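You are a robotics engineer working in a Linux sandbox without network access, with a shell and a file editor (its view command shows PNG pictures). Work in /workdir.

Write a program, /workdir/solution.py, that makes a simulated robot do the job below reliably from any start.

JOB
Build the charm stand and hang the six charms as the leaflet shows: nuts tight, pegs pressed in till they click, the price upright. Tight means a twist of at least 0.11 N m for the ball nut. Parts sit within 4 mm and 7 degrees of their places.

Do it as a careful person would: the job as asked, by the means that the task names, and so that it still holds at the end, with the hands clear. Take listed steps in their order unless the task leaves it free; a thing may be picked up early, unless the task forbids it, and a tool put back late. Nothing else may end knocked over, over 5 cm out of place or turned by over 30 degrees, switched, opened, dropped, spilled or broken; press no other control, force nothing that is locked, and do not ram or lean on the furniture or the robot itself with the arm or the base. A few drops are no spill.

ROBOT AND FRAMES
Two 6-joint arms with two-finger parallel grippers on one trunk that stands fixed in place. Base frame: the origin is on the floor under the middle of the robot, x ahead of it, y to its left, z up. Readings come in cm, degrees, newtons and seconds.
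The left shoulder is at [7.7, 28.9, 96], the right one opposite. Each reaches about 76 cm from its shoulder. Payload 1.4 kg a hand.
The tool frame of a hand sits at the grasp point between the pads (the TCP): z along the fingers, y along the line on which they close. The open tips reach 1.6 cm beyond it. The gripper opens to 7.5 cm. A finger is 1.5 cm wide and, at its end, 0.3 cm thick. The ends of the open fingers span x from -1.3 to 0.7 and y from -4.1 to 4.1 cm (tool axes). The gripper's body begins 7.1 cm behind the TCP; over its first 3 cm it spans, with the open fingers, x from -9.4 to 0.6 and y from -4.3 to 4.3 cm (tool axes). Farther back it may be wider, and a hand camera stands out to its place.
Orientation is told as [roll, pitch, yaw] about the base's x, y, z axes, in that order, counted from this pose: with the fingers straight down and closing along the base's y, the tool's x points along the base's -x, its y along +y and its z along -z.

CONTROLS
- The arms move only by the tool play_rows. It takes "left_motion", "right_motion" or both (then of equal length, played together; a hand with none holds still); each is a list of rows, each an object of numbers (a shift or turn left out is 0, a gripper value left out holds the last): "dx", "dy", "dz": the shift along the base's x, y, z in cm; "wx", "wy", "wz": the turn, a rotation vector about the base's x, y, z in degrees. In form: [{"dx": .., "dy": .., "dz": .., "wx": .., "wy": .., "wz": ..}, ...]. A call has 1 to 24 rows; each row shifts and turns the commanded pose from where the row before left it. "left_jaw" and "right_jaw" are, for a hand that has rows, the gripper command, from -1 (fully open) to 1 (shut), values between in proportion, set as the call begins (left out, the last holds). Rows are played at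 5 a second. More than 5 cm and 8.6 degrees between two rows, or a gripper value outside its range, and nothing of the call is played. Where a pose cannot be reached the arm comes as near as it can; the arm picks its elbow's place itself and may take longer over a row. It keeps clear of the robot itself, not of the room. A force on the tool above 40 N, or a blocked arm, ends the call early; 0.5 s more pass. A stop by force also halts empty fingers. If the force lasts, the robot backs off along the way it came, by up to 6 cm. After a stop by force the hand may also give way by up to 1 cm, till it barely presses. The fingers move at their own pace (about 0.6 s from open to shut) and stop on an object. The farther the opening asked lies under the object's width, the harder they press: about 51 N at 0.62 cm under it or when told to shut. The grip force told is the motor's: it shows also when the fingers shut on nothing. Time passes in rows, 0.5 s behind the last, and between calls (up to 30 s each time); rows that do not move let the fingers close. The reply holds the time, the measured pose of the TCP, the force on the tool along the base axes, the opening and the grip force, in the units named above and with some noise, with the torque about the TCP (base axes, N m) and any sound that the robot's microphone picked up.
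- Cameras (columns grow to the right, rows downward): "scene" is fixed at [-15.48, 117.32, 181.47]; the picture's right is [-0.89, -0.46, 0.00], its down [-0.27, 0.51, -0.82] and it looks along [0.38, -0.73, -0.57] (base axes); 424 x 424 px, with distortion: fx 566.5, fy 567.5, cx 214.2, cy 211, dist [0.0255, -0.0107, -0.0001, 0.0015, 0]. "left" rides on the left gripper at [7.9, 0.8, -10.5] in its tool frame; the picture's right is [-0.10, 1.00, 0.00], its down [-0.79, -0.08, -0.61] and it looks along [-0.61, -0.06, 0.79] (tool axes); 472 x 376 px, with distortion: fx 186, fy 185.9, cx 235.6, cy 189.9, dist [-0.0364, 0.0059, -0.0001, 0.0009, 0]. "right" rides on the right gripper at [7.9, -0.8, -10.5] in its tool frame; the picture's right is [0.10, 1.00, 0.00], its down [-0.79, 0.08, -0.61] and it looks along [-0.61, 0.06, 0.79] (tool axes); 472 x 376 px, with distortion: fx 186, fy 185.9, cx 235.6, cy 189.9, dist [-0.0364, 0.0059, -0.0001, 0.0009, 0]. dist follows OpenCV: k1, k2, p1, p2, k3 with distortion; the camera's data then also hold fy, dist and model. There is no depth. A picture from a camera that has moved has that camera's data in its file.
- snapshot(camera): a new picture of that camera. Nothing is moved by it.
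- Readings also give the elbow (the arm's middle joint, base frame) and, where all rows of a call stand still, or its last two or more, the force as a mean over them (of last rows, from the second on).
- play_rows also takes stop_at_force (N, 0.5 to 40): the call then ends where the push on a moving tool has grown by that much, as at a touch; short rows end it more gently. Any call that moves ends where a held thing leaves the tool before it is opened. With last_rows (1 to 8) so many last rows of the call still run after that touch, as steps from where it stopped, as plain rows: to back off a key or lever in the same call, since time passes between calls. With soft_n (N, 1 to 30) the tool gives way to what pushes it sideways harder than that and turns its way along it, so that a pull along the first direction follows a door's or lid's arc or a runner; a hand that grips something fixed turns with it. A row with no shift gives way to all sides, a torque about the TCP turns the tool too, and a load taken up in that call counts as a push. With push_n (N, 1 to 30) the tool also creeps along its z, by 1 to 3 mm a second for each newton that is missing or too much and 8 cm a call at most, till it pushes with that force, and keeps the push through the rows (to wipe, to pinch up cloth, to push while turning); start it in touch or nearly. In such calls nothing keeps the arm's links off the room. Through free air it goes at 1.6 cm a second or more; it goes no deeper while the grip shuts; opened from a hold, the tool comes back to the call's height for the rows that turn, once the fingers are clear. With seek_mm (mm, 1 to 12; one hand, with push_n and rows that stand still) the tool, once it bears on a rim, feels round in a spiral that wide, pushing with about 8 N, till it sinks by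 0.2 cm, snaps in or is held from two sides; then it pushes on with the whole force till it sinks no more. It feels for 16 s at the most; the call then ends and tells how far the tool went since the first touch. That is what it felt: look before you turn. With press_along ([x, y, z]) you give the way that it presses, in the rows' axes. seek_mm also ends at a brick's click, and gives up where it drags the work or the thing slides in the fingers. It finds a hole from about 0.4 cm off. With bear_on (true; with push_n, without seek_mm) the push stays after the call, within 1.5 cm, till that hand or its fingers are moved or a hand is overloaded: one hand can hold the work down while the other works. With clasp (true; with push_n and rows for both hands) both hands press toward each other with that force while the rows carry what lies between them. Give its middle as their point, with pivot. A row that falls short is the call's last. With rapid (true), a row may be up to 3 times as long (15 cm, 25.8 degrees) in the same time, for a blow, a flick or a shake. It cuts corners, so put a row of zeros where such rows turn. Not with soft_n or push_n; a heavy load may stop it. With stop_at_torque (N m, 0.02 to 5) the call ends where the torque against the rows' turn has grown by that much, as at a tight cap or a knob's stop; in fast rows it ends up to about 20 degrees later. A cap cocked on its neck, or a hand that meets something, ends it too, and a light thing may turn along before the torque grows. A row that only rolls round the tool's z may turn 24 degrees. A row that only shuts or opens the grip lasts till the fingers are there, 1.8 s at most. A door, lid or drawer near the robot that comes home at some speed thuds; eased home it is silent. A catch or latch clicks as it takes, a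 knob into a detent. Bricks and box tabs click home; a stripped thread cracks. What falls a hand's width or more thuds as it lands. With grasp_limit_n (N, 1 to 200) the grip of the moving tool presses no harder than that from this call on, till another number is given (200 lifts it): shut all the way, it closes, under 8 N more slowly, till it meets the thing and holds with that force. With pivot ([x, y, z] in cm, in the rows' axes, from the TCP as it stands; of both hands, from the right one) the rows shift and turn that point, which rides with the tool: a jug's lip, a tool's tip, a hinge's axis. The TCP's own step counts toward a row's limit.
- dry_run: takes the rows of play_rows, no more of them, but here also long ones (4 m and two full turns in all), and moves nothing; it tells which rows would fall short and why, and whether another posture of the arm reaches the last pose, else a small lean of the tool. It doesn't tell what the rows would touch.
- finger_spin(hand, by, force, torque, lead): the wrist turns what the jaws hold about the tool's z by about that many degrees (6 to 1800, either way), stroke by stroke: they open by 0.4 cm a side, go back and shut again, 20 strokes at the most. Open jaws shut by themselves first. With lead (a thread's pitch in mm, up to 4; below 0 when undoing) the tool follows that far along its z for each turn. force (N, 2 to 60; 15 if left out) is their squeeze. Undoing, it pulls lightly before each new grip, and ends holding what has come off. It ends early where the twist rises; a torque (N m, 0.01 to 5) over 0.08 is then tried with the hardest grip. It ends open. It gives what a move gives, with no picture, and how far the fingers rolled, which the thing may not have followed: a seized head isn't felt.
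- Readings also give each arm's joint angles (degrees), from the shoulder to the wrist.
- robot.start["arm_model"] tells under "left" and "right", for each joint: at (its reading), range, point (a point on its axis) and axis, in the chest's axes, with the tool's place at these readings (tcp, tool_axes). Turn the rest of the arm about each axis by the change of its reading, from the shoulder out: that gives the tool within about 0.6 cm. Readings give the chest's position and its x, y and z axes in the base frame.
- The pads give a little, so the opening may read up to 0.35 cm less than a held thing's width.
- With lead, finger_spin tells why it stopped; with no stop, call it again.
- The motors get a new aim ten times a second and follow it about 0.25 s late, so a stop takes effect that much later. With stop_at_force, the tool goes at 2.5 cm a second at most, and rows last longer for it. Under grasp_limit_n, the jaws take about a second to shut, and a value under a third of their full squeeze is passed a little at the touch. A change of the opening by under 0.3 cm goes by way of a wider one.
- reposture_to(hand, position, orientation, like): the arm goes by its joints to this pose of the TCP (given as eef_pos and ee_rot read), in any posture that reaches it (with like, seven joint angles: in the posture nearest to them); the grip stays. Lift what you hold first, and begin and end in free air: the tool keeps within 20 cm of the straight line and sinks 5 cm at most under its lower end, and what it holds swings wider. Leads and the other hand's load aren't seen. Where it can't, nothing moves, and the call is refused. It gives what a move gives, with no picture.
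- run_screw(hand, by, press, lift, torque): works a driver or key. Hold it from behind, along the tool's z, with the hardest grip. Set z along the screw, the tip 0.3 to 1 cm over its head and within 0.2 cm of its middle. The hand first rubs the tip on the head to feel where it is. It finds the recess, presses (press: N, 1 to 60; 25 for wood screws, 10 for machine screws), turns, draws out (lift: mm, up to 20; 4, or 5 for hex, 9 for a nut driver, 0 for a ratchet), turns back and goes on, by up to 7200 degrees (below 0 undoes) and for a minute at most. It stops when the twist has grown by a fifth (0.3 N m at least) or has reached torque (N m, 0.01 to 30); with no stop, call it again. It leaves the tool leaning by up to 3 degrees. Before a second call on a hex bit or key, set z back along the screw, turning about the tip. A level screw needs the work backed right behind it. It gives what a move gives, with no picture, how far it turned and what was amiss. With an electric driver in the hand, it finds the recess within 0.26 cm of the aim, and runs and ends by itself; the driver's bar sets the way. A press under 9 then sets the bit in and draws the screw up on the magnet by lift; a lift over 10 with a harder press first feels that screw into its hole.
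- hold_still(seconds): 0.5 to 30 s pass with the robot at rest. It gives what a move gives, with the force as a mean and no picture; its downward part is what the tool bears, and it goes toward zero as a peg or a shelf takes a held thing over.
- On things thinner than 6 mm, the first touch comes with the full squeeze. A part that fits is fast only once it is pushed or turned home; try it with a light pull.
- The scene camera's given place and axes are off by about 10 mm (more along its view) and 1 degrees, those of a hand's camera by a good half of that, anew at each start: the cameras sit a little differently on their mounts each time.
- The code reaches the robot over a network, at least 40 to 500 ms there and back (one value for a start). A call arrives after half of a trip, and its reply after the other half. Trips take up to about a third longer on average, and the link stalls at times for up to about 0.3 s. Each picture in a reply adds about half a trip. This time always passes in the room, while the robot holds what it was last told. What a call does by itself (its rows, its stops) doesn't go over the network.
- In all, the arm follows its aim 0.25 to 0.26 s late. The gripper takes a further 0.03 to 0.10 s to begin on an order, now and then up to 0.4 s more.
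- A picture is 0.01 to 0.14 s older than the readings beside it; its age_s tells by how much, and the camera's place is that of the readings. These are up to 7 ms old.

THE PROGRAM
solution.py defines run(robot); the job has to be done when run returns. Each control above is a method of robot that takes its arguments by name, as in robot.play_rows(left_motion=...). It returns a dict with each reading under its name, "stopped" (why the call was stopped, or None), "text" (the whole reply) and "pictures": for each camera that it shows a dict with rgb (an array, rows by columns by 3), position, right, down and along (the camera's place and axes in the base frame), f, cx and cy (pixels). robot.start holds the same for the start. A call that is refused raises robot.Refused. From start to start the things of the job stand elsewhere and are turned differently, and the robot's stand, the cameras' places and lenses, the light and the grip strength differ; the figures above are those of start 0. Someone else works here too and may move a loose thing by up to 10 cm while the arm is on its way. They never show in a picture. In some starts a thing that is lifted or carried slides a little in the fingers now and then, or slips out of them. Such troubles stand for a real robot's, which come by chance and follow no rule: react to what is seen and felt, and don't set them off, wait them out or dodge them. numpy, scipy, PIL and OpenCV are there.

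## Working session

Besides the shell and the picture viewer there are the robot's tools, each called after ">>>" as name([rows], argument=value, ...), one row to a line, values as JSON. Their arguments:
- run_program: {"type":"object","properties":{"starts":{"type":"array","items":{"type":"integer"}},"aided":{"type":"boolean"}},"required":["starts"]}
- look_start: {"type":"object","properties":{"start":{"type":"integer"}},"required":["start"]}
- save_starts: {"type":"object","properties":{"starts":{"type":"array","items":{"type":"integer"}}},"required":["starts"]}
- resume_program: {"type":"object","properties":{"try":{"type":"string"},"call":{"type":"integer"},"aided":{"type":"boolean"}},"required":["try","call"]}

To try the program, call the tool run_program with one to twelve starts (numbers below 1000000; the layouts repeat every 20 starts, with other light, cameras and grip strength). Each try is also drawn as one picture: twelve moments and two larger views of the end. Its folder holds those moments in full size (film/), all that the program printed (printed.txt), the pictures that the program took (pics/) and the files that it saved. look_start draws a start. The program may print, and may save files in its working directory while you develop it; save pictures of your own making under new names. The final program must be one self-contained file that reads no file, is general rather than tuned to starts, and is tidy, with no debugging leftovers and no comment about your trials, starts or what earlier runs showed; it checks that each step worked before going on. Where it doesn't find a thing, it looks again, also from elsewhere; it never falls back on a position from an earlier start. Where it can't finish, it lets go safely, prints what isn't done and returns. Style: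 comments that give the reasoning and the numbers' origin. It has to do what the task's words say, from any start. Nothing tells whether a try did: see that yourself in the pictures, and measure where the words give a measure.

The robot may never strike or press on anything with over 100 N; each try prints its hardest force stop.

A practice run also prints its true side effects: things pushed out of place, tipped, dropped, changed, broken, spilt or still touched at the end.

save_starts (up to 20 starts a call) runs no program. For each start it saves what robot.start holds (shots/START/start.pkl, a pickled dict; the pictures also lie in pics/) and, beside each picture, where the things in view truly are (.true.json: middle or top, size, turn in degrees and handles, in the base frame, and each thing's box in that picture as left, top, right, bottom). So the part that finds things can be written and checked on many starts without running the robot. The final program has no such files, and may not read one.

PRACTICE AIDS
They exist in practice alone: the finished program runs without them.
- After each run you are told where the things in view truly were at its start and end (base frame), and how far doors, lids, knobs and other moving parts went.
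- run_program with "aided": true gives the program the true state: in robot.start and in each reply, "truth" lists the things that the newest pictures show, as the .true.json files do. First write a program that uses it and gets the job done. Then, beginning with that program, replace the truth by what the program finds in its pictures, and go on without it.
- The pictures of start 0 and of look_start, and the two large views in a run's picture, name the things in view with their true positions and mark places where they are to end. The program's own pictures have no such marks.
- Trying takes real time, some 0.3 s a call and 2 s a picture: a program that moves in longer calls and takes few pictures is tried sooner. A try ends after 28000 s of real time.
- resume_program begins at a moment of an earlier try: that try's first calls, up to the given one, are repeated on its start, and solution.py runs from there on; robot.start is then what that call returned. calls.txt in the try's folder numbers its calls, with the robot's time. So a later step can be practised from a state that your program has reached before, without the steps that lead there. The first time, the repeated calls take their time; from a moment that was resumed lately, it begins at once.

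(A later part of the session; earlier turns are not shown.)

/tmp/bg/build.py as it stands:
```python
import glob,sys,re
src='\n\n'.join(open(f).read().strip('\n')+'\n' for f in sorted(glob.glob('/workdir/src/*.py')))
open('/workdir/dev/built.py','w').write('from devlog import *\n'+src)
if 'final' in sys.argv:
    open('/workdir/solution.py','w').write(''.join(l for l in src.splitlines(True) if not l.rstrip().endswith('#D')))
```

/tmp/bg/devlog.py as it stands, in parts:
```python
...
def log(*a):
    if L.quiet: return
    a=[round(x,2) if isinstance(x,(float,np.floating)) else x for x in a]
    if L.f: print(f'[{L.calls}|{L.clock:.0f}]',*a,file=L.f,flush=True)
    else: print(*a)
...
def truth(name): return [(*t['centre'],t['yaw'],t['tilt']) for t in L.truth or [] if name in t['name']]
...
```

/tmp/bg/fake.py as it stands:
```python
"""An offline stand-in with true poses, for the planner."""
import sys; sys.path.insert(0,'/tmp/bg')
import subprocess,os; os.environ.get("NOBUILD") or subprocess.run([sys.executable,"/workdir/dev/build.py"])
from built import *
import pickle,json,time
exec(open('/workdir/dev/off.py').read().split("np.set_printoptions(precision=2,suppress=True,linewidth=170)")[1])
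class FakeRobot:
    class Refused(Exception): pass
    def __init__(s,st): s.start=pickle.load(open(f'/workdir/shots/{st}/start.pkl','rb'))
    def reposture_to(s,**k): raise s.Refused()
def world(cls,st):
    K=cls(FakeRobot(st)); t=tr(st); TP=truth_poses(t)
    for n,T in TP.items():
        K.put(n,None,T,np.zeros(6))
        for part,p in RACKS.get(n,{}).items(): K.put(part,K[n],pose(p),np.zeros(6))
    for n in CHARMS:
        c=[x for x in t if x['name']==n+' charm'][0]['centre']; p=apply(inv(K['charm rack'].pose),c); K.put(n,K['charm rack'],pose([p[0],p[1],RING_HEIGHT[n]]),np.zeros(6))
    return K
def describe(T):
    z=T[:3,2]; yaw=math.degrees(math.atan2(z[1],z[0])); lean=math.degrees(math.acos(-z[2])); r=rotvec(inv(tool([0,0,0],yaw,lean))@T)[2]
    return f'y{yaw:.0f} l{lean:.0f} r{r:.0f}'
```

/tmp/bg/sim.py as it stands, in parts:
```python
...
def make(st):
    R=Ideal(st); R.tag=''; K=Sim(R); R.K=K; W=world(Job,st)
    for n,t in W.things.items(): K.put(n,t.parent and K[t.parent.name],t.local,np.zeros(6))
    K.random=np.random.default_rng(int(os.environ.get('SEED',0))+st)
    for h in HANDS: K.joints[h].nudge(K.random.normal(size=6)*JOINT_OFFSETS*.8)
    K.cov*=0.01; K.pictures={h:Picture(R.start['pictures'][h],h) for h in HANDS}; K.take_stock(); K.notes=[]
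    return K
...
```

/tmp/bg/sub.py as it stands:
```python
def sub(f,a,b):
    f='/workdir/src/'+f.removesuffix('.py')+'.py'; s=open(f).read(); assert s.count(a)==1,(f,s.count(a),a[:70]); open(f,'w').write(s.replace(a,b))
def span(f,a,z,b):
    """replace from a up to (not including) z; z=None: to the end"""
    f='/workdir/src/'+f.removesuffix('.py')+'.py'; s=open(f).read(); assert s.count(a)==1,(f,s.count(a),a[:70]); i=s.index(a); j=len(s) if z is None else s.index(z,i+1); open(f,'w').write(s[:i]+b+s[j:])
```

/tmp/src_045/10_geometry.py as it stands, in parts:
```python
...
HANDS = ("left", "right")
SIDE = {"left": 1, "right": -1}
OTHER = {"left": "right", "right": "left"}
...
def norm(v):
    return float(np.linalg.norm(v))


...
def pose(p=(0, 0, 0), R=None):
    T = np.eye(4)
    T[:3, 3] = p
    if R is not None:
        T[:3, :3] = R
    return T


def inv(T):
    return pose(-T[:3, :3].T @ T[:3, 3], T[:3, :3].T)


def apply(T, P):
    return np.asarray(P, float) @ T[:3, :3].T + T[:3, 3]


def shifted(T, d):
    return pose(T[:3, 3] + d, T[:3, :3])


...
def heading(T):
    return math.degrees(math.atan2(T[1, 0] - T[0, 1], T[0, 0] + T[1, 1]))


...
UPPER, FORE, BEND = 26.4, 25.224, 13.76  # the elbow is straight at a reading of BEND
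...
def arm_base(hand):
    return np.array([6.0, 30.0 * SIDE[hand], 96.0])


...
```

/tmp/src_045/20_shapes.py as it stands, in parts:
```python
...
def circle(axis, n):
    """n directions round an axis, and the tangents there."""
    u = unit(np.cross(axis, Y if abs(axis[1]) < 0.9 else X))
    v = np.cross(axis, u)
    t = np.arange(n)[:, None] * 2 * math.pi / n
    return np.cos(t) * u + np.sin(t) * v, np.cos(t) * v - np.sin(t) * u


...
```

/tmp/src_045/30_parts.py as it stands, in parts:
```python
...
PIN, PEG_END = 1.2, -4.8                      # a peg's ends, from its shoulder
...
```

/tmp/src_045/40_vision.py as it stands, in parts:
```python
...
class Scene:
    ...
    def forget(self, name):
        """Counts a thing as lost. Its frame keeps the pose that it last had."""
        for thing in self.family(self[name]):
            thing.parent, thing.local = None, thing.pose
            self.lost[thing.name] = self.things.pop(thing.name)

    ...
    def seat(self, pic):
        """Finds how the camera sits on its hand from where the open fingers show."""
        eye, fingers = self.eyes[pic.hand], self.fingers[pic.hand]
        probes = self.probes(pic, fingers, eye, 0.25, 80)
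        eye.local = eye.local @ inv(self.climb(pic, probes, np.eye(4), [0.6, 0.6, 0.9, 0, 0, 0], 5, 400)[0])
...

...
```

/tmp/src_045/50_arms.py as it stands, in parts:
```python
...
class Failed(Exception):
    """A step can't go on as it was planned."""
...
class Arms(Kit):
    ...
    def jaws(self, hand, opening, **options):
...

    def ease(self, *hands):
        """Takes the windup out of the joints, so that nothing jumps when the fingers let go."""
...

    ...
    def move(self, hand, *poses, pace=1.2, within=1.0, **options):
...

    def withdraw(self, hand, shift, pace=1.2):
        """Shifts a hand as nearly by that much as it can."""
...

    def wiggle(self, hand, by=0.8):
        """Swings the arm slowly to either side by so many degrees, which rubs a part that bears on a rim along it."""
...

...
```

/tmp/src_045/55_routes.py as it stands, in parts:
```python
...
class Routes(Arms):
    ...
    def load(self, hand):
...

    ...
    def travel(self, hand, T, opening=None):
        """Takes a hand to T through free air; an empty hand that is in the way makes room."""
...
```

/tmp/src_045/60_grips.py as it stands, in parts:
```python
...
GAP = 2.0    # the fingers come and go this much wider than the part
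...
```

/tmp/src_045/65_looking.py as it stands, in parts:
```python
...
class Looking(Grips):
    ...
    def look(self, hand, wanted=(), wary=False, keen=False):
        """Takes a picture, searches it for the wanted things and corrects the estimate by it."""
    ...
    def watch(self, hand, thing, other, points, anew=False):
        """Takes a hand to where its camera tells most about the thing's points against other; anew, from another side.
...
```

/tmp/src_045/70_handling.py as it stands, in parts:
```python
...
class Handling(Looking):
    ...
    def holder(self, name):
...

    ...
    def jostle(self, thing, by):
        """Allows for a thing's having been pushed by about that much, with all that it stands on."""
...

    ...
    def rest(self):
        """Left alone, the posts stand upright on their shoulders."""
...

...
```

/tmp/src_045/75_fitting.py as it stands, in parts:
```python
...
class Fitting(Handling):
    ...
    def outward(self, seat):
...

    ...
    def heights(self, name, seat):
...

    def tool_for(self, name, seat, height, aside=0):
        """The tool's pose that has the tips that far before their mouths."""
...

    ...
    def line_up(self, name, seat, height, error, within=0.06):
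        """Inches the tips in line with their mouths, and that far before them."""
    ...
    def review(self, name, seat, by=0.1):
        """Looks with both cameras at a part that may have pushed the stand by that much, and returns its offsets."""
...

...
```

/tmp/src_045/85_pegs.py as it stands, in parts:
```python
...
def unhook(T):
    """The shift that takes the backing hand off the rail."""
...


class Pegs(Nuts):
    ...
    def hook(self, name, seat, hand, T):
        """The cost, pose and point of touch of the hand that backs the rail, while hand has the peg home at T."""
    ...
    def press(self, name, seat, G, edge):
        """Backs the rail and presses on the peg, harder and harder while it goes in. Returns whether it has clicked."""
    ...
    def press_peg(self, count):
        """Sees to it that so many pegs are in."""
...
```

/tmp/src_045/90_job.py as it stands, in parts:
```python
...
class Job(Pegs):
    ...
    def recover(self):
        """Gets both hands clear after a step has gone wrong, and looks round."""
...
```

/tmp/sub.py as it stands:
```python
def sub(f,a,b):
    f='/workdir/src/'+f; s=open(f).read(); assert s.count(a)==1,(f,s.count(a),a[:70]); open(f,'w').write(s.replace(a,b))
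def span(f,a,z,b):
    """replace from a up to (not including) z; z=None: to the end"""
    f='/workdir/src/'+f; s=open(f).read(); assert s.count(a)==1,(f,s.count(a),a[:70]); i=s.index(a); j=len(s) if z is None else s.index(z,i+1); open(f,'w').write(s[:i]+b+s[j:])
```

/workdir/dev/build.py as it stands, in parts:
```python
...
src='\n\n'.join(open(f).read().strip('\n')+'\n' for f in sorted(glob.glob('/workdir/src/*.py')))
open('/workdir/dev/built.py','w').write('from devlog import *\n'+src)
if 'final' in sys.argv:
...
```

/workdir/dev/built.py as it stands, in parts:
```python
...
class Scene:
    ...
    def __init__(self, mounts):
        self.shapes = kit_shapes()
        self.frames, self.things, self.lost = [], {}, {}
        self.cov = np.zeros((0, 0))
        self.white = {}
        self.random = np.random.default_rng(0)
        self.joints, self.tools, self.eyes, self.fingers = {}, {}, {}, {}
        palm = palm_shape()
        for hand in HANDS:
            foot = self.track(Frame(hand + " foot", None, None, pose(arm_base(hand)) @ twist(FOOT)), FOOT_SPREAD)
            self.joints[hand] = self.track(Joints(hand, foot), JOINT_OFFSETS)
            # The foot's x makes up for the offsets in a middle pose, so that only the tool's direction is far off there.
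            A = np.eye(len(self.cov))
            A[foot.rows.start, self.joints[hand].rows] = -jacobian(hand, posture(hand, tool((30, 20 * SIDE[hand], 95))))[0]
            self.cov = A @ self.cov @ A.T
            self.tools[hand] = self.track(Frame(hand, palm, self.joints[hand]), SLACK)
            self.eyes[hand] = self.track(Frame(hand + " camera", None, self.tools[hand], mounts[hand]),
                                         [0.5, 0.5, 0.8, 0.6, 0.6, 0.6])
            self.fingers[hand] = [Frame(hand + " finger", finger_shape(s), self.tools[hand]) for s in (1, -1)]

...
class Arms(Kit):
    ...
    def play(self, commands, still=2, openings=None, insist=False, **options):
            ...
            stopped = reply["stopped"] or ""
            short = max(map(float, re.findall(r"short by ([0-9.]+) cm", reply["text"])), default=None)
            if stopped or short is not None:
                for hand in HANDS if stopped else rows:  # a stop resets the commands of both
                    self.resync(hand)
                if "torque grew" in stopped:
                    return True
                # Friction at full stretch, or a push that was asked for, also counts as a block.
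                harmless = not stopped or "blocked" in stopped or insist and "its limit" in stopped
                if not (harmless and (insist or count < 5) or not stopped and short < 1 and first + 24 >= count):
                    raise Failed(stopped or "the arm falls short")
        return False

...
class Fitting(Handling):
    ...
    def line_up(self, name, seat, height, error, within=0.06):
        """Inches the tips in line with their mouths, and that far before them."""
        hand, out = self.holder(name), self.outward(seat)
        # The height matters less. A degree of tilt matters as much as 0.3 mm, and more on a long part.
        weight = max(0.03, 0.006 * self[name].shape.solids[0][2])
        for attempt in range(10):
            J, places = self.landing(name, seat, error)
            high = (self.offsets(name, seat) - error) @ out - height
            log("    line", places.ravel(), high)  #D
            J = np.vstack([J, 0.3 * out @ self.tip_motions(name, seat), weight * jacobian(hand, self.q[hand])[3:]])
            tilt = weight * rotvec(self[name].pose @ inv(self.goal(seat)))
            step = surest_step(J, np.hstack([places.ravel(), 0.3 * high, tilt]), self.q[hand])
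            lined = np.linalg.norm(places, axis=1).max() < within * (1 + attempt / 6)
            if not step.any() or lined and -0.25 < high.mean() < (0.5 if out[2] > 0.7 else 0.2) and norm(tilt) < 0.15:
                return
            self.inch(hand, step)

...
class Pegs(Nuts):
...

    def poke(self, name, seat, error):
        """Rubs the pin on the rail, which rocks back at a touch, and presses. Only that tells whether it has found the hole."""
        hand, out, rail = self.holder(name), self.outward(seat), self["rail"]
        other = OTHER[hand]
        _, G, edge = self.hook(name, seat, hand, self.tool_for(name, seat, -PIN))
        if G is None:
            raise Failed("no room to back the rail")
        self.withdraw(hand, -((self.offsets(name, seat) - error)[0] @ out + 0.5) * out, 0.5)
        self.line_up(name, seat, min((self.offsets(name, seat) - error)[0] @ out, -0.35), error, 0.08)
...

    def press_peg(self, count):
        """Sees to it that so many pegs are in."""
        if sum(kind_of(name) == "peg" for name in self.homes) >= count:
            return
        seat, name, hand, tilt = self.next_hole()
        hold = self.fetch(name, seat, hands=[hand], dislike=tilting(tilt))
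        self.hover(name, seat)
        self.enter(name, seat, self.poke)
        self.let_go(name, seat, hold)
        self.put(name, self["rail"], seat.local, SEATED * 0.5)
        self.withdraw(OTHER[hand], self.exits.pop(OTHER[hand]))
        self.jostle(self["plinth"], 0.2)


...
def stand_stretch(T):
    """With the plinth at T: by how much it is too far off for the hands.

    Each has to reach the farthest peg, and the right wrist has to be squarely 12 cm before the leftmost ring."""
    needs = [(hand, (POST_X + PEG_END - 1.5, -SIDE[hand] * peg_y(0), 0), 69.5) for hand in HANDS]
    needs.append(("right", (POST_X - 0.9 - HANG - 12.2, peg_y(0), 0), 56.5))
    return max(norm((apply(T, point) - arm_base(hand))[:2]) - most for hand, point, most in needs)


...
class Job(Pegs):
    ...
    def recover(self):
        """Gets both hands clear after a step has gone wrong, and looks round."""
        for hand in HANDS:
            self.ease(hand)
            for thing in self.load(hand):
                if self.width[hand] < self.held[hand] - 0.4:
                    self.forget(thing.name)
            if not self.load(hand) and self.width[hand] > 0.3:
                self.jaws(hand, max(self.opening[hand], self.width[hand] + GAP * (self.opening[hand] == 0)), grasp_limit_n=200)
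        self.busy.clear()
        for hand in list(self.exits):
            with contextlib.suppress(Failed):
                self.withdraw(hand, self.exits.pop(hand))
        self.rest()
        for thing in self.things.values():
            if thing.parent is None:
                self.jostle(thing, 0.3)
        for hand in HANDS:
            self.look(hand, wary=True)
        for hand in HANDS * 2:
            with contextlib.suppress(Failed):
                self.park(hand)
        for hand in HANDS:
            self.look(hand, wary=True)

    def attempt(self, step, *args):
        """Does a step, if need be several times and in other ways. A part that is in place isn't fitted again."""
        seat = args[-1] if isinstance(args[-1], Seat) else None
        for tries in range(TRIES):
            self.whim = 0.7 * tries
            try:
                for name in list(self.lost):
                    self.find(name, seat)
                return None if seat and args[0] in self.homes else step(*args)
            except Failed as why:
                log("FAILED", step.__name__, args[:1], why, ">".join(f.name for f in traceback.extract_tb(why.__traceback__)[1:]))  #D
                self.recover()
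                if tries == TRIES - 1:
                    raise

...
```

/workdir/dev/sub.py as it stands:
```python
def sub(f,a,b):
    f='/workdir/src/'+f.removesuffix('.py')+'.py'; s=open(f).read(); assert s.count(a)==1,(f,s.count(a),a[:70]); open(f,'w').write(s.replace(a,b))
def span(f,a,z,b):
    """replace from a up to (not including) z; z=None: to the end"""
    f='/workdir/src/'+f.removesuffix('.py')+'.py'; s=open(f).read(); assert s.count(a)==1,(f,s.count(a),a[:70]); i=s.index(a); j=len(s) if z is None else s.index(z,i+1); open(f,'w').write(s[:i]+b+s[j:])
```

```bash
cd /workdir; grep -n "^BEND" src/*.py; grep -n "BEND *=" src/*.py; for r in runs/045_start*; do echo $r; grep "DRAWN plinth" $r/log.txt | cut -c1-130; grep -m1 "peg plans" $r/log.txt | cut -c1-200; done; grep "peg plans" runs/045_start130/log.txt | cut -c1-200; grep -n "FAILED" runs/045_start1{22,31,26,39}/log.txt | cut -c1-200
```

```text
src/10_geometry.py:103:UPPER, FORE, BEND = 26.4, 25.224, 13.76  # the elbow is straight at a reading of BEND
runs/045_start122
[578|1429] DRAWN plinth [59.6  -3.89] -3.78 [58.6  -3.89] 2.22 [58.59 -4.16] 2.26 [(58.2, -4.2, 74.9, -88.0, 0)]
[609|1485]   peg plans [[3.6, 2.5, 2.1, 2.1, 2.1, 3.1], [3.9, 2.2, 2.2, 2.4, 3.8, 4.8]] [[2.4, 2.4, 2.4, 2.4, 2.4, 2.7], [2.4, 2.4, 2.4, 2.4, 2.4, 2.5]]
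runs/045_start125
[95|137] DRAWN plinth [ 54.94 -11.49] 7.98 [53.94 -9.49] -1.02 [54.12 -9.75] -1.04 [(54.2, -9.5, 74.9, -91.0, 0)]
[616|1319]   peg plans [[3.2, 2.3, 2.3, 2.3, 2.3, 3.5], [3.2, 2.0, 2.1, 3.4, 4.4, 5.3]] [[2.5, 2.5, 2.5, 2.4, 2.6, 3.0], [2.5, 2.5, 2.5, 2.4, 2.5, 2.5]]
runs/045_start126
[712|1421]   peg plans [[3.1, 2.2, 2.2, 2.2, 2.2, 3.4], [4.0, 2.1, 2.1, 2.1, 3.5, 4.4]] [[2.4, 2.3, 2.4, 2.5, 2.7, 2.9], [2.5, 2.3, 2.4, 2.4, 2.6, 2.6]]
runs/045_start128
[59|75] DRAWN plinth [56.7 -1.1] -10.09 [53.7 -2.1] -1.09 [54.36 -1.69] 0.51 [(54.4, -1.4, 74.9, -90.0, 0)]
[558|1168]   peg plans [[3.6, 2.2, 2.2, 2.2, 2.2, 3.4], [3.3, 2.1, 2.1, 2.1, 2.1, 3.5]] [[2.5, 2.3, 2.3, 2.4, 2.4, 2.2], [2.5, 2.3, 2.3, 2.4, 2.4, 2.2]]
runs/045_start130
[60|76] DRAWN plinth [ 60.5 -16.5] -8.38 [ 58.5 -15.5] -14.38 [ 58.71 -15.62] -13.87 [(58.5, -15.1, 74.9, -104.0, 0)]
[634|1292] DRAWN plinth [ 57.73 -12.82] -28.45 [ 55.73 -13.82] -25.45 [ 55.59 -13.62] -24.7 [(55.3, -13.0, 74.9, -114.0, 0)]
[669|1338]   peg plans [[3.8, 3.8, 3.8, 3.8, 3.8, 5.8], [99.0, 4.2, 4.1, 4.6, 5.6, 6.5]] [[2.3, 2.3, 2.4, 2.0, 2.6, 3.8], [2.3, 2.1, 1.9, 1.7, 2.3, 3.1]]
runs/045_start131
[62|101] DRAWN plinth [62.91 -3.4 ] 5.7 [59.91 -6.4 ] -3.3 [60.83 -6.04] -1.06 [(60.7, -6.0, 74.9, -91.0, 0)]
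[580|1409] DRAWN plinth [61.38 -5.97] -5.65 [60.38 -5.97] -2.65 [60.44 -6.07] -2.42 [(60.3, -6.1, 74.9, -93.0, 0)]
[610|1463]   peg plans [[4.8, 4.1, 3.6, 2.4, 2.2, 3.2], [99.0, 3.7, 4.1, 4.6, 5.6, 6.8]] [[2.3, 2.7, 2.5, 2.5, 2.6, 2.5], [2.9, 3.2, 2.5, 2.5, 2.6, 2.5]]
runs/045_start137
[582|1399]   peg plans [[2.8, 2.0, 2.0, 2.0, 2.0, 3.2], [3.5, 2.3, 2.3, 2.4, 4.0, 5.0]] [[2.5, 2.6, 2.8, 2.7, 2.7, 3.1], [2.5, 2.6, 2.7, 2.5, 2.5, 2.9]]
runs/045_start139
[62|110] DRAWN plinth [61.4   1.73] -1.41 [57.4  -0.27] 10.59 [58.22  0.06] 13.47 [(58.1, -0.3, 74.9, -77.0, 0)]
[752|1789] DRAWN plinth [58.35  1.46] 6.56 [57.35  0.46] 12.56 [57.5  0.5] 12.59 [(57.4, 0.1, 74.9, -78.0, 0)]
[752|1789]   peg plans [[4.3, 3.6, 3.3, 3.2, 3.2, 99.0], [5.6, 3.4, 3.4, 3.5, 4.0, 4.5]] [[2.7, 2.4, 2.4, 2.4, 2.5, 2.4], [2.7, 2.4, 2.4, 2.4, 2.5, 2.4]]
[669|1338]   peg plans [[3.8, 3.8, 3.8, 3.8, 3.8, 5.8], [99.0, 4.2, 4.1, 4.6, 5.6, 6.5]] [[2.3, 2.3, 2.4, 2.0, 2.6, 3.8], [2.3, 2.1, 1.9, 1.7, 2.3, 3.1]]
[711|1404]   peg plans [[3.9, 3.9, 3.9, 3.9, 3.8], [99.0, 3.6, 4.1, 4.9, 6.0]] [[2.3, 2.5, 2.5, 3.0, 3.4], [2.3, 2.2, 2.5, 2.3, 2.8]]
[753|1467]   peg plans [[3.9, 3.9, 3.9, 3.9], [99.0, 3.6, 4.6, 5.7]] [[2.4, 2.7, 2.6, 3.3], [2.4, 2.7, 2.0, 2.7]]
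[798|1537]   peg plans [[3.9, 3.9, 3.9], [99.0, 4.5, 5.7]] [[2.7, 2.6, 2.0], [2.7, 2.5, 1.8]]
[839|1596]   peg plans [[4.8, 3.9], [4.5, 5.6]] [[2.5, 1.7], [2.5, 1.1]]
[1065|1887]   peg plans [[5.7], [99.0]] [[1.8], [0.9]]
runs/045_start122/log.txt:616:[728|1700] FAILED press_peg (2,) out of reach press_peg>enter>poke>travel
runs/045_start131/log.txt:533:[728|1689] FAILED press_peg (3,) out of reach press_peg>enter>poke>travel
runs/045_start126/log.txt:116:[101|147] FAILED bridge ('rail',) no free way bridge>fetch>hand_over>reach_in>travel>route
runs/045_start126/log.txt:180:[168|257] FAILED bridge ('rail',) it sticks bridge>sink
runs/045_start139/log.txt:220:[208|384] FAILED bridge ('rail',) it sticks bridge>sink
```

```bash
cd /workdir; cat src/55_routes.py; cat dev/sim.py | head -80
```

```text
# ---------------------------------------------------------------- keeping clear


PARKED = {"left": ((28, 35, 104), -25, 28), "right": ((28, -35, 104), 25, 28)}  # TCP, heading and lean
WALL = -51.0  # the nearest that the wall may be


class Obstacles:
    """Bodies, as (shape, pose) pairs, that stand still while others move among them."""

    def __init__(self, bodies):
        self.points = np.vstack([apply(T, shape.skin) for shape, T in bodies])
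        planes = [solid[0] @ inv(T) for shape, T in bodies for solid in shape.solids]
        self.firsts = np.cumsum([0] + [len(p) for p in planes[:-1]])
        self.planes = np.vstack(planes)

    def room(self, bodies, enough=1.0):
        """The least distance to other bodies, up to enough."""
        corners = np.vstack([apply(T, shape.corners) for shape, T in bodies])
        outside = self.planes[:, :3] @ corners.T + self.planes[:, 3:]
        least = min(enough, np.maximum.reduceat(outside, self.firsts).min())
        if least <= 0:
            return least
        points = self.points[((self.points > corners.min(0) - least) & (self.points < corners.max(0) + least)).all(1)]
        for shape, T in bodies if len(points) else ():
            local = apply(inv(T), points)
            for planes, middle, radius, _ in shape.solids:
                near = local[np.einsum("ij,ij->i", local - middle, local - middle) < (radius + least) ** 2]
                if len(near):
                    least = min(least, (planes[:, :3] @ near.T + planes[:, 3:]).max(0).min())
        return least


def bare_box(lo, hi):
    """A solid so large that only its faces matter."""
    return Shape().solid(cuboid(lo, hi), spacing=500)


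class Routes(Arms):
    """Moves that keep clear of the things, of the room and of the other arm."""

    def __init__(self, robot):
        super().__init__(robot)
        self.forearm = Shape().solid(cuboid((-3, -3.2, -3.5), (FORE, 3.2, 5)), spacing=2.5)
        self.wrist = Shape().solid(cuboid((-3.3, -3.3, -10), (9, 3.3, 3.3)), spacing=2.0)
        self.busy = set()  # the empty hands that have to stay where they are
        self.exits = {}    # for a hand that is close in among things, the shift that gets it out
        # The platform that the arms stand on and the mast on it, as dry_run tells them.
        self.fixed = [(bare_box((-40, -50, 0), (17, 50, 88)), np.eye(4)), (bare_box((-20, -8, 0), (-3, 8, 200)), np.eye(4))]
        self.furnish(np.eye(4), WALL)

    def furnish(self, room, wall):
        """Enters the table, and the wall at its right end, in the room's frame. A fingertip may brush the table."""
        self.fixed[2:] = [(bare_box((20, -150, 0), (150, 150, TABLE - 0.15)), room),
                          (bare_box((-50, -150, 0), (150, wall, 200)), room)]

    def gripper(self, hand, T, width):
        fingers = [(finger.shape, T @ pose(s * width / 2 * Y)) for s, finger in zip((1, -1), self.fingers[hand])]
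        return [(self.tools[hand].shape, T)] + fingers

    def arm(self, hand, q, width):
        """The bodies from the forearm to the fingers at the readings q."""
        T, points, axes = self.joints[hand].links(q)
        along, up = unit(points[3] - points[2]), unit(points[3] - points[4])
        return [(self.forearm, pose(points[2], np.column_stack([along, axes[2], np.cross(along, axes[2])]))),
                (self.wrist, pose(points[3], np.column_stack([np.cross(axes[2], up), axes[2], up]))),
                *self.gripper(hand, T @ self.tools[hand].local, width)]

    def load(self, hand):
        return [thing for thing in self.things.values() if thing.under(self.tools[hand])]

    def obstacles(self, hands, but=()):
        """Everything but these hands, what they carry and the things but."""
        moving = [self.tools[hand] for hand in hands] + list(but)
        bodies = [(thing.shape, thing.pose) for thing in self.things.values() if not any(map(thing.under, moving))]
        for hand in set(HANDS) - set(hands):
            bodies += self.arm(hand, self.q[hand], self.width[hand])
        return Obstacles(self.fixed + bodies)

    def route(self, hand, goal, width):
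        """A free way to a posture. The arm strays from the start, so it should get clear of things quickly."""
        obstacles = self.obstacles([hand])
        other = Obstacles(self.arm(OTHER[hand], self.q[OTHER[hand]], self.width[OTHER[hand]]))
        load = [(thing.shape, inv(self.tools[hand].pose) @ thing.pose) for thing in self.load(hand)]

        def room(q, enough):
            """The room to the things and to the other arm."""
            bodies = self.arm(hand, q, width)
            carried = [(shape, bodies[2][1] @ T) for shape, T in load]
            return np.array([obstacles.room(bodies + carried, enough), other.room(bodies, enough + 1.5)])

        out, back = [self.q[hand]], [goal]
        for steepness, scatter, steps in ((0.25, 0, 0), (0.15, 20, 0), (0.15, 20, 4), (0.1, 30, 4), (0.05, 30, 0)):
            # Where no straight way leads out of a tight place, small steps that gain the most room do.
            for end, _ in itertools.product((out, back), range(steps)):
                near = end[-1] + self.random.normal(size=(30, 6)) * [0.7, 0.7, 1.2, 2, 2, 2.5]
                near = near[leeway(near) > min(leeway(end[-1]), 2)]
                end.append(max([end[-1], *near], key=lambda q: (room(q, 4.0) - [0, 1.5]).min()))
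            way = self.shortest(hand, out[-1], back[-1], room, steepness, scatter)
            if way:
                log("  lenient route", steepness, steps) if scatter else None  #D
                return out[1:] + way + back[-2::-1]
        raise NoWay("no free way")

    def shortest(self, hand, start, goal, room, steepness, scatter):
        """The shortest way over places above and behind the two ends and scattered round them, or None."""
        def length(a, b):
            """About how far the fastest part of the hand goes."""
            move = jacobian(hand, (a + b) / 2) @ (b - a)
            return norm(move[:3]) + 0.25 * norm(move[3:]) + 0.1 * norm(b - a) + 1e-3

        def free(a, b):
            # The arm strays by up to a cm on the way, and the robot holds back a row that comes
            # near its other arm. Next to the ends, less room than that calls for has to do.
            total, done = length(a, b), 0.0
            first, last = room(a, 2.0), room(b, 2.0)
            least = np.min([first, last, first / 2, last / 2], 0) - 0.05
            while done < total:
                needed = np.minimum(first + steepness * done, last + steepness * (total - done)) - 0.3
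                spare = (room(a + (b - a) * done / total, 6.0) - np.clip(needed, least, [2.0, 3.2])).min()
                if spare < 0:
                    return False
                done += max(spare, 1.0)
            return True

        nodes = [start, goal]
        if free(*nodes):
            return [goal]
        for q in nodes[:2] + [(nodes[0] + goal) / 2]:
            T = self.joints[hand].links(q)[0]
            home = unit((arm_base(hand) - T[:3, 3]) * [1, 1, 0])
            backs = 0 * Z, -4 * T[:3, 2], -10 * T[:3, 2], 9 * home, 18 * home
            nodes += [self.aim_at(hand, shifted(T, back + up * Z)) for back in backs for up in (0, 4, 9, 17)][1:]
            nodes += [q + step for step in self.random.normal(size=(scatter, 6)) * [8, 8, 12, 15, 12, 20] - [0, 8, 0, 0, 0, 0]]
        nodes += list(self.random.uniform([-10, -20, 70, 0, 60, -90], [40, 30, 120, 70, 120, 90], (12, 6)))
        least = np.min([[1.0, 2.0], room(nodes[0], 2.0), room(goal, 2.0)], 0)
        nodes = nodes[:2] + [q for q in nodes[2:] if leeway(q) > 0 and (room(q, 2.0) > least).all()]
        costs = np.zeros((len(nodes), len(nodes)))
        for i, j in itertools.combinations(range(len(nodes)), 2):
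            costs[i, j] = costs[j, i] = length(nodes[i], nodes[j]) + 3
        checked = set()
        for _ in range(250):
            towards = dijkstra(costs, indices=1, return_predecessors=True)[1]
            if towards[0] < 0:
                break
            way = [0]
            while way[-1] != 1:
                way.append(towards[way[-1]])
            for i, j in zip(way, way[1:]):
                if (i, j) not in checked and not free(nodes[i], nodes[j]):
                    costs[i, j] = costs[j, i] = 0
                    break
                checked.add((i, j))
            else:
                return [nodes[i] for i in way[1:]]
        return None

    def park(self, hand):
        if gap(self.tools[hand].pose, tool(*PARKED[hand]))[0] > 4:
            self.glide({hand: self.route(hand, self.aim_at(hand, tool(*PARKED[hand])), self.width[hand])})

    def travel(self, hand, T, opening=None):
        """Takes a hand to T through free air; an empty hand that is in the way makes room."""
        goal, other = self.aim_at(hand, T), OTHER[hand]
        if leeway(goal) < 0:
            raise NoWay("out of reach")
        if not self.load(other) and other not in self.busy:
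            idle = Obstacles(self.arm(other, self.q[other], OPEN))
            if any(idle.room(self.arm(hand, goal + share * (self.q[hand] - goal), OPEN), 5) < 5 for share in np.arange(0, 0.9, 0.2)):
                self.park(other)
        # The fingers open on the way only if they have room for it from the start.
        opening = opening and min(opening, OPEN)
        early = opening and (opening < self.width[hand] or self.obstacles([hand]).room(self.arm(hand, self.q[hand], opening), 2) > 1.5)
        way = self.route(hand, goal, max(self.width[hand], opening if early else 0))
        self.exits.pop(hand, None)
        self.glide({hand: way}, openings={hand: opening} if early else None)
        if gap(self.tools[hand].pose, T)[0] > 1.5:
            self.resync(hand)
            self.glide({hand: [goal]}, 1.2)
        if opening and not early:
            self.jaws(hand, opening)
"""Offline run of the whole flow with perfect sight and contact-free motion: sim.py STARTS"""
from fake import *
import built,traceback
class Ideal:
    class Refused(Exception): pass
    def __init__(s,st):
        s.start=pickle.load(open(f'/workdir/shots/{st}/start.pkl','rb')); s.K=None; s.clock=0; s.calls=0; s.last=s.start; s.want={}; s.bad=set(); s.least=9
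        s.q={h:posture(h,tool_reading(s.start,h)) for h in HANDS}; s.cmd={h:s.q[h].copy() for h in HANDS}; s.w=dict.fromkeys(HANDS,7.5); s.strokes=0
    def reply(s,stopped=None):
        r={'stopped':stopped,'text':'','clock':s.clock}; s.calls+=1; L.calls=s.calls; L.clock=s.clock
        for h in HANDS:
            T=chain(h,s.q[h])[0]; r[h+'_eef_pos']=T[:3,3]; r[h+'_ee_rot']=Rotation.from_matrix(T[:3,:3]@DOWN).as_euler('xyz',degrees=True); r[h+'_gripper_width']=s.w[h]
        return r
    def reposture_to(s,hand,**k): s.cmd[hand]=s.q[hand].copy(); s.clock+=1; return s.reply()
    def play_rows(s,**k):
        K=s.K; hands=[h for h in HANDS if h+'_motion' in k]; n=len(k[hands[0]+'_motion']); s.clock+=n*.2+.7
        for h in hands:
            if h+'_jaw' in k: s.w[h]=3.75*(1-k[h+'_jaw']) or s.want.get(h,2.6)
            O=K.obstacles([h]) if n>4 else None; load=[(t.shape,inv(K.tools[h].pose)@t.pose) for t in K.load(h)]
            for row in k[h+'_motion']:
                T=chain(h,s.cmd[h])[0]; d=np.array([row.get(x,0) for x in ('dx','dy','dz','wx','wy','wz')])
                s.cmd[h]=posture(h,pose(T[:3,3]+d[:3],rot(d[3:])@T[:3,:3])); t=trailing(h,s.q[h]); c=s.cmd[h]-K.bearing(h,s.q[h]); s.q[h]=np.clip(s.q[h],c-t,c+t)
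                if O and d.any() and s.tag=='travel':
                    B=K.arm(h,s.q[h],s.w[h]); r=O.room(B+[(sh,B[2][1]@T) for sh,T in load],2); s.least=min(s.least,r)
        if 'stop_at_torque' in k:
            s.strokes+=1
            if s.strokes%4 in (3,0): return s.reply('torque grew')
        return s.reply()
class Sim(Job):
    def look(s,hand,*a,**k):
        s.robot.clock+=1.5; s.robot.looks=getattr(s.robot,'looks',0)+1
        for t in s.things.values(): t.tally=np.array([[20,20],[20,20]])
        s.cov*=0.5
    def push(s,forces,*a,**k): s.sounds+='snap'*(max(norm(f) for f,_ in forces.values())>6)
    def route(s,*a): s.asked=a; return super().route(*a)
    def travel(s,*a,**k):
        s.robot.tag='travel'
        try: return super().travel(*a,**k)
        finally: s.robot.tag=''
    def clasp(s,name,hand,grip): s.robot.want[hand]=grip.width-.1; super().clasp(name,hand,grip); s.robot.want.pop(hand); s[name].local=twist(s.random.normal(size=6)*IN_FINGERS*(2 if kind_of(name)=='peg' else 1.2))@s[name].local
    def grab(s,name,hold,*a): s.robot.want[hold.hand]=hold.grip.width-.1; super().grab(name,hold,*a); s.robot.want.pop(hold.hand)
    def feel(s,name): pass
    def square(s,n):
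        if n in ('star','house','cloud'): s[n].local=s.homes[n]@pose(R=rot([0,0,20 if n!='cloud' else -20]))
        super().square(n); s.notes+=s.flaws; s.flaws=[]
    def true_up(s,n): super().true_up(n); s.notes+=s.flaws; s.flaws=[]
    def turn_round(s,n): s.robot.want.update(left=1.25,right=1.25); super().turn_round(n); s.robot.want.clear()
    def wiggle(s,hand,by=0): s.robot.clock+=3.3
    def catch_thread(s,name,seat,error): return np.array([True]),s.offsets(name,seat)
    def tighten(s,name): s[name].local=s.homes[name]; s.robot.strokes=0; super().tighten(name)
    def enter(s,name,seat,probe):
        r=super().enter(name,seat,probe); e=s.q[s.holder(name)][2]; s.notes.append(f'e{e:.0f}'+' ELBOW'*int(e<42)); return r
    def hand_over(s,*a): s.notes.append('HAND'); super().hand_over(*a)
    def set_down(s,*a): s.notes.append('RELAY'); super().set_down(*a)
    def pick(s,name,hold): s.notes.append(f'{hold.hand[0]}{hold.cost:.1f}'+(' ASKEW %.0f'%rotvec(hold.turn)[2] if name=='header' and abs(rotvec(hold.turn)[2])>1 else '')); super().pick(name,hold)
    def let_go(s,name,seat,*a,**k):
        if name in CHARMS and abs(heading(seat.local))>1: s.notes.append('ASKEW %.0f'%heading(seat.local))
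        super().let_go(name,seat,*a,**k)
    def next_hole(s):
        r=super().next_hole(); s.notes.append(f'hole {2.5-r[0].local[1,3]/4.6+1:.0f} {r[1]} tilt {r[3]} plan {s.pressing(r[1],r[0],r[2],grips_of(s.starts(r[1])))[0] if not s.holder(r[1]) else 0:.1f}'); return r
    def draw_near(s,n,h,f,*r):
        a=s[n].pose; super().draw_near(n,h,f,*r); b=s[n].pose
        if gap(a,b)[0]>.1: s.notes.append(f'{n} {a[:2,3].round()} {heading(a):.0f} ({f(a):.1f}) -> {b[:2,3].round()} {heading(b):.0f} ({f(b):.1f})')
def make(st):
    R=Ideal(st); R.tag=''; K=Sim(R); R.K=K; W=world(Job,st)
    for n,t in W.things.items(): K.put(n,t.parent and K[t.parent.name],t.local,np.zeros(6))
    K.random=np.random.default_rng(int(os.environ.get('SEED',0))+st)
    for h in HANDS: K.joints[h].nudge(K.random.normal(size=6)*JOINT_OFFSETS*.8)
    K.cov*=0.01; K.pictures={h:Picture(R.start['pictures'][h],h) for h in HANDS}; K.take_stock(); K.notes=[]
    return K
if __name__=='__main__':
  L.quiet=not os.environ.get('V')
  for st in map(int,sys.argv[1:]):
    K=make(st); R=K.robot; t0=time.time(); out=[]
    if st==5 and not hasattr(K,'turn_round'): K['plinth'].local=K['plinth'].local@pose(R=rot([0,0,180]))
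    for what,step,*args in K.steps():
        what=what or 'DRAW'
        K.notes=[]; R.least=9
        if what.startswith(tuple(os.environ.get('SKIP','#').split(','))): continue
        for i in range(2):
```

```bash
cd /workdir; cat > /tmp/e1.py <<'E'
import sys; sys.path.insert(0,'/workdir/dev')
from sub import *
span('85_pegs','    def poke(self','    def press_peg(self','''    def drive(self, name, seat):
        """Brings the other hand to back the rail, and presses on the peg. Returns whether it is in."""
        hand, out, rail = self.holder(name), self.outward(seat), self["rail"]
        other, before = OTHER[hand], self.offsets(name, seat)[0]
        _, G, edge = self.hook(name, seat, hand, self.tool_for(name, seat, -PIN))
        if G is None:
            raise Failed("no room to back the rail")
        self.travel(other, shifted(rail.pose @ G, unhook(rail.pose @ G)), 0.01)
        self.look(other)
        self.exits[other] = unhook(rail.pose @ G)
        for _ in range(2):
            with contextlib.suppress(NoWay):
                if self.press(name, seat, G, edge):
                    return True
            # A pin that is partly in takes the rail along when it is drawn back.
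            self.withdraw(hand, 1.3 * out, 0.5)
            offset = self.review(name, seat, 0.5)[0]
            log("  drawn", offset - before)  #D
            if (offset - before) @ out > 0.15 or norm(np.cross(offset, out)) > 0.6:
                self.withdraw(other, self.exits.pop(other))
                return False
        self.flaws.append("a peg sticks in its hole, but hasn't clicked")
        return True

    def poke(self, name, seat, error):
        """Rubs the pin on the rail, which rocks back at a touch, and presses. Only that tells whether it has found the hole."""
        hand, out = self.holder(name), self.outward(seat)
        self.withdraw(hand, -((self.offsets(name, seat) - error)[0] @ out + 0.5) * out, 0.5)
        self.line_up(name, seat, min((self.offsets(name, seat) - error)[0] @ out, -0.35), error, 0.08)
        log("  touched", self.offsets(name, seat).ravel())  #D
        self.wiggle(hand, 0.4)
        offsets = self.review(name, seat, 0.4)
        log("  rubbed", offsets.ravel(), (offsets - error)[0] @ out, truth("rail"))  #D
        if norm(np.cross(offsets - error, out)) < 0.6 and self.drive(name, seat):
            return np.array([True]), offsets
        self.withdraw(hand, max(0.6 - self.heights(name, seat)[0], 0.1) * out, 0.5)
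        self.jostle(self["plinth"], 0.4)
        self.rest()
        self.move(hand, self.tool_for(name, seat, 1.0))
        self.watch(OTHER[hand], self[name], self[seat.base], seat.tips, anew=True)
        self.review(name, seat, 0.05)
        return np.array([False]), offsets

''')
sub('75_fitting','''        weight = max(0.03, 0.006 * self[name].shape.solids[0][2])
''','''        weight = max(0.03, 0.006 * self[name].shape.solids[0][2])
        # A nearly straight arm can't be lengthened by a little without swinging far aside.
        care = 0.3 if out[2] > 0.7 else 0.3 * min((self.q[hand][2] - BEND) / 45, 1) ** 2
''')
sub('75_fitting','J = np.vstack([J, 0.3 * out @','J = np.vstack([J, care * out @')
sub('75_fitting','[places.ravel(), 0.3 * high, tilt]','[places.ravel(), care * high, tilt]')
sub('90_job','''    Each has to reach the farthest peg, and the right wrist has to be squarely 12 cm before the leftmost ring."""
''','''    Each has to reach the farthest peg, and the right wrist has to be squarely 12 cm before the leftmost ring.
    A wrist bends too little to hold a peg from the side unless its arm comes from 18 degrees beside it."""
''')
sub('90_job','''    return max(norm((apply(T, point) - arm_base(hand))[:2]) - most for hand, point, most in needs)
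''','''    sides = [apply(inv(T), arm_base(hand)) * [-1, SIDE[hand], 0] for hand in HANDS]
    return max(*(norm((apply(T, point) - arm_base(hand))[:2]) - most for hand, point, most in needs),
               *(0.4 * (18 - math.degrees(math.atan2(y, x))) for x, y, _ in sides))
''')
span('90_job','''        for hand in HANDS:
            self.ease(hand)
            for thing in self.load(hand):''','''        self.busy.clear()''','''        for hand in HANDS:
            self.ease(hand)
            for thing in self.load(hand):
                if self.width[hand] < max(self.held[hand] - 0.4, 0.08):
                    self.forget(thing.name)
            if not self.load(hand):
                self.jaws(hand, max(self.opening[hand], self.width[hand] + GAP * (self.opening[hand] == 0)), grasp_limit_n=200)
''') if 0 else None
E
python3 /tmp/e1.py; grep -n "held thing\|left the tool" runs/04*/log.txt | cut -c1-260 | head -20; grep -n "STEP star" -A22 runs/045_start137/log.txt | cut -c1-250
```

```text
runs/043_start109/log.txt:998:[859|1568]   !! play_rows stopped in row 10 (right hand): the held thing left the tool; the commanded pose is now the measured one
runs/043_start109/log.txt:999:[861|1570] FAILED hang ('cloud',) stopped in row 10 (right hand): the held thing left the tool; the commanded pose is now the measured one hang>hover>bring>travel>glide>play
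runs/044_start25/log.txt:37:[40|66]   !! play_rows stopped in row 10 (right hand): the held thing left the tool; the commanded pose is now the measured one
runs/044_start25/log.txt:38:[42|68] FAILED turn_round ('plinth',) stopped in row 10 (right hand): the held thing left the tool; the commanded pose is now the measured one turn_round>withdraw>move>glide>play
runs/045_start137/log.txt:754:[939|2017]   !! play_rows stopped in row 1 (right hand): the held thing left the tool; the commanded pose is now the measured one
runs/045_start137/log.txt:755:[941|2019] GAVE UP star Failed('stopped in row 1 (right hand): the held thing left the tool; the commanded pose is now the measured one')
742:[929|1993] STEP star
743-[929|1993]   askew 0.0
744-[929|1993] PLAN star right 0.35 [0.51 0.   0.32] [-0.77  0.   -0.64] NoneType []
745-[932|2007] LOOK 234 right peg0:0.53/19 peg1:0.50/24 peg3:0.33/9 peg5:0.39/18 nut0:0.50/10 star:0.32/25 tree:0.57/35 house:0.53/15
746-[932|2007]   CHECK star 25 0.32
747-[934|2009] LOOK 235 right peg0:0.55/22 peg1:0.55/22 peg5:0.42/19 charmrack:0.55/108 house:0.57/14
748-[934|2009]   CHECK star 28 0.89
749-[935|2012]   at grip [-0.07 -0.07 -0.01] [ 0.33  0.08 -0.12]
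750-[936|2013]   clasp star right 2.71 of 2.8
751-[938|2015] LOOK 236 right peg1:0.44/16 peg5:0.35/20 star:0.00/52
752-[938|2015]   PICKED star 52 0.0 3.53
753-[938|2015] FAILED hang ('star',) it has slipped out hang>fetch>pick
754-[939|2017]   !! play_rows stopped in row 1 (right hand): the held thing left the tool; the commanded pose is now the measured one
755-[941|2019] GAVE UP star Failed('stopped in row 1 (right hand): the held thing left the tool; the commanded pose is now the measured one')
756-[941|2019] STEP flower
757-[941|2019]   askew 0.0
758-[941|2019] PLAN flower right 0.96 [-0.37  0.    0.48] [ 0.5   0.   -0.87] NoneType []
759-[944|2026] LOOK 237 right peg0:0.56/9 peg1:0.31/13 peg2:0.12/17 peg3:0.40/15 butterfly:0.59/17
760-[944|2026]   CHECK flower 19 0.89
761-[946|2028] LOOK 238 right peg1:0.20/15 peg2:0.22/18 peg3:0.26/19 star:0.38/8 butterfly:0.38/16
762-[946|2028]   CHECK flower 25 0.88
763-[948|2032]   at grip [-0.15  0.2  -0.01] [-0.11 -0.02 -0.36]
764-[949|2034]   clasp flower right 2.71 of 2.8
```

```bash
cd /workdir; cat > /tmp/e2.py <<'E'
import sys; sys.path.insert(0,'/workdir/dev')
from sub import *
sub('50_arms','''                harmless = not stopped or "blocked" in stopped or insist and "its limit" in stopped
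''','''                # The loss of a part may be told late, and shows in the fingers' width anyway.
                harmless = not stopped or "blocked" in stopped or "left the tool" in stopped or insist and "its limit" in stopped
''')
sub('90_job','''                self.recover()
                if tries''','''                with contextlib.suppress(Failed):
                    self.recover()
                if tries''')
E
python3 /tmp/e2.py; python3 dev/build.py; (SKIP="left nut t,right nut t" NOBUILD=1 timeout 280 python3 dev/sim.py 4 > /tmp/s4.txt 2>&1 &  SKIP="left nut t,right nut t" NOBUILD=1 timeout 280 python3 dev/sim.py 10 > /tmp/s10.txt 2>&1; wait); cut -c1-1500 /tmp/s4.txt /tmp/s10.txt
```

```text
== 4 calls 450 looks 284 clock 1474 cpu 138: left post: r0.5 e98 | DRAW: plinth [ 44. -39.] -52 (8.2) -> [ 41. -35.] -52 (3.5) | right post: r0.6 e127 | rail: r1.7 e71 e74 ROOM -3.25 | left nut on: r1.0 e72 | right nut on: r0.8 e103 | price: r0.7 e145 | peg 1: hole 6 peg 1 tilt 0.8 plan 8.9 l2.7 RELAY l2.7 RELAY l2.7 e36 ELBOW | peg 2: hole 5 peg 0 tilt 0.8 plan 6.9 l2.6 e37 ELBOW | peg 3: hole 4 peg 2 tilt 0.8 plan 6.6 l3.0 e36 ELBOW | peg 4: FAILED out of reach @press_peg>next_hole>next_hole FAILED out of reach @press_peg>next_hole>next_hole | peg 5: FAILED out of reach @press_peg>next_hole>next_hole FAILED out of reach @press_peg>next_hole>next_hole | peg 6: FAILED out of reach @press_peg>next_hole>next_hole FAILED out of reach @press_peg>next_hole>next_hole | star: r3.7 | flower: r0.5 ASKEW -12 | cloud: r0.3 | butterfly: r0.3 | tree: r0.4 HAND HAND | house: r0.3 | DRAW: the flower may hang askew | DRAW: the house may hang askew | header: r0.7 e83
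== 10 calls 446 looks 295 clock 1478 cpu 159: left post: l0.2 e55 | DRAW: plinth [ 60. -16.] -9 (5.2) -> [ 58. -15.] -15 (1.9) | right post: r0.6 e131 | rail: r1.2 HAND e68 e67 | left nut on: r2.8 e42 ELBOW | right nut on: l1.0 RELAY r1.0 e70 | DRAW: plinth [ 58. -15.] -15 (1.9) -> [ 56. -15.] -21 (-0.6) | price: r0.7 e110 | peg 1: hole 6 peg 5 tilt 0.8 plan 6.2 l3.5 e76 | peg 2: hole 5 peg 3 tilt 0.8 plan 3.7 l3.5 e78 | peg 3: hole 4 peg 4 tilt 0.8 plan 4.6 l3.2 e79 | peg 4: hole 3 peg 1 tilt 0.8 plan 3.7 l2.6 e83 | peg 5: hole 2 peg 2 tilt 0.8 plan 3.7 l2.7 e86 | peg 6: hole 1 peg 0 tilt 0.8 plan 3.7 l2.6 e87 | star: r0.3 | flower: r0.3 | cloud: r0.3 | butterfly: r0.3 | tree: r0.3 | house: r0.3 | header: l0.2 HAND e69
```

```bash
cd /workdir; cat > /tmp/top.py <<'E'
import sys; sys.path.insert(0,'/workdir/dev'); sys.argv=['x']
from sim import *
K=make(4); S=9; im=np.full((900,900,3),255,np.uint8)
def px(p): return (int(450-(p[1]+30)*S),int(850-p[0]*S))
for n,t in K.things.items():
    P=apply(t.pose,t.shape.corners); h=cv2.convexHull(np.int32([px(p) for p in P])); cv2.polylines(im,[h],True,(0,0,0),1)
    if t.parent is None: cv2.putText(im,n,px(t.pose[:3,3]),0,0.45,(200,0,0),1); print(n,t.pose[:3,3].round(1),round(heading(t.pose)))
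for sh,T in K.fixed[4:]+K.fixed[:1]+K.fixed[3:4]:
    P=apply(T,sh.corners); h=cv2.convexHull(np.int32([px(p) for p in P])); cv2.polylines(im,[h],True,(0,0,200),1)
for h in HANDS: cv2.circle(im,px(arm_base(h)),5,(0,150,0),-1)
cv2.imwrite('/tmp/top.png',im)
E
NOBUILD=1 python3 /tmp/top.py; python3 - <<'E'
import cv2,glob
a=cv2.imread('/tmp/top.png'); b=cv2.resize(cv2.imread(glob.glob('/workdir/shots/4/pics/*scene.png')[0]),(900,900))
cv2.imwrite('/workdir/v/a.png',cv2.hconcat([a,b]))
E
```

```text
plinth [ 44.5 -39.   74. ] -52
rail [ 24.9 -23.3  74. ] -44
nut 0 [51.6  2.4 74. ] 82
nut 1 [ 45.9 -21.4  74. ] 169
kit rack [51.1 -9.9 74. ] -42
charm rack [ 24.2 -60.5  74. ] -46
peg rack [ 32.  -25.7  74. ] -39
```

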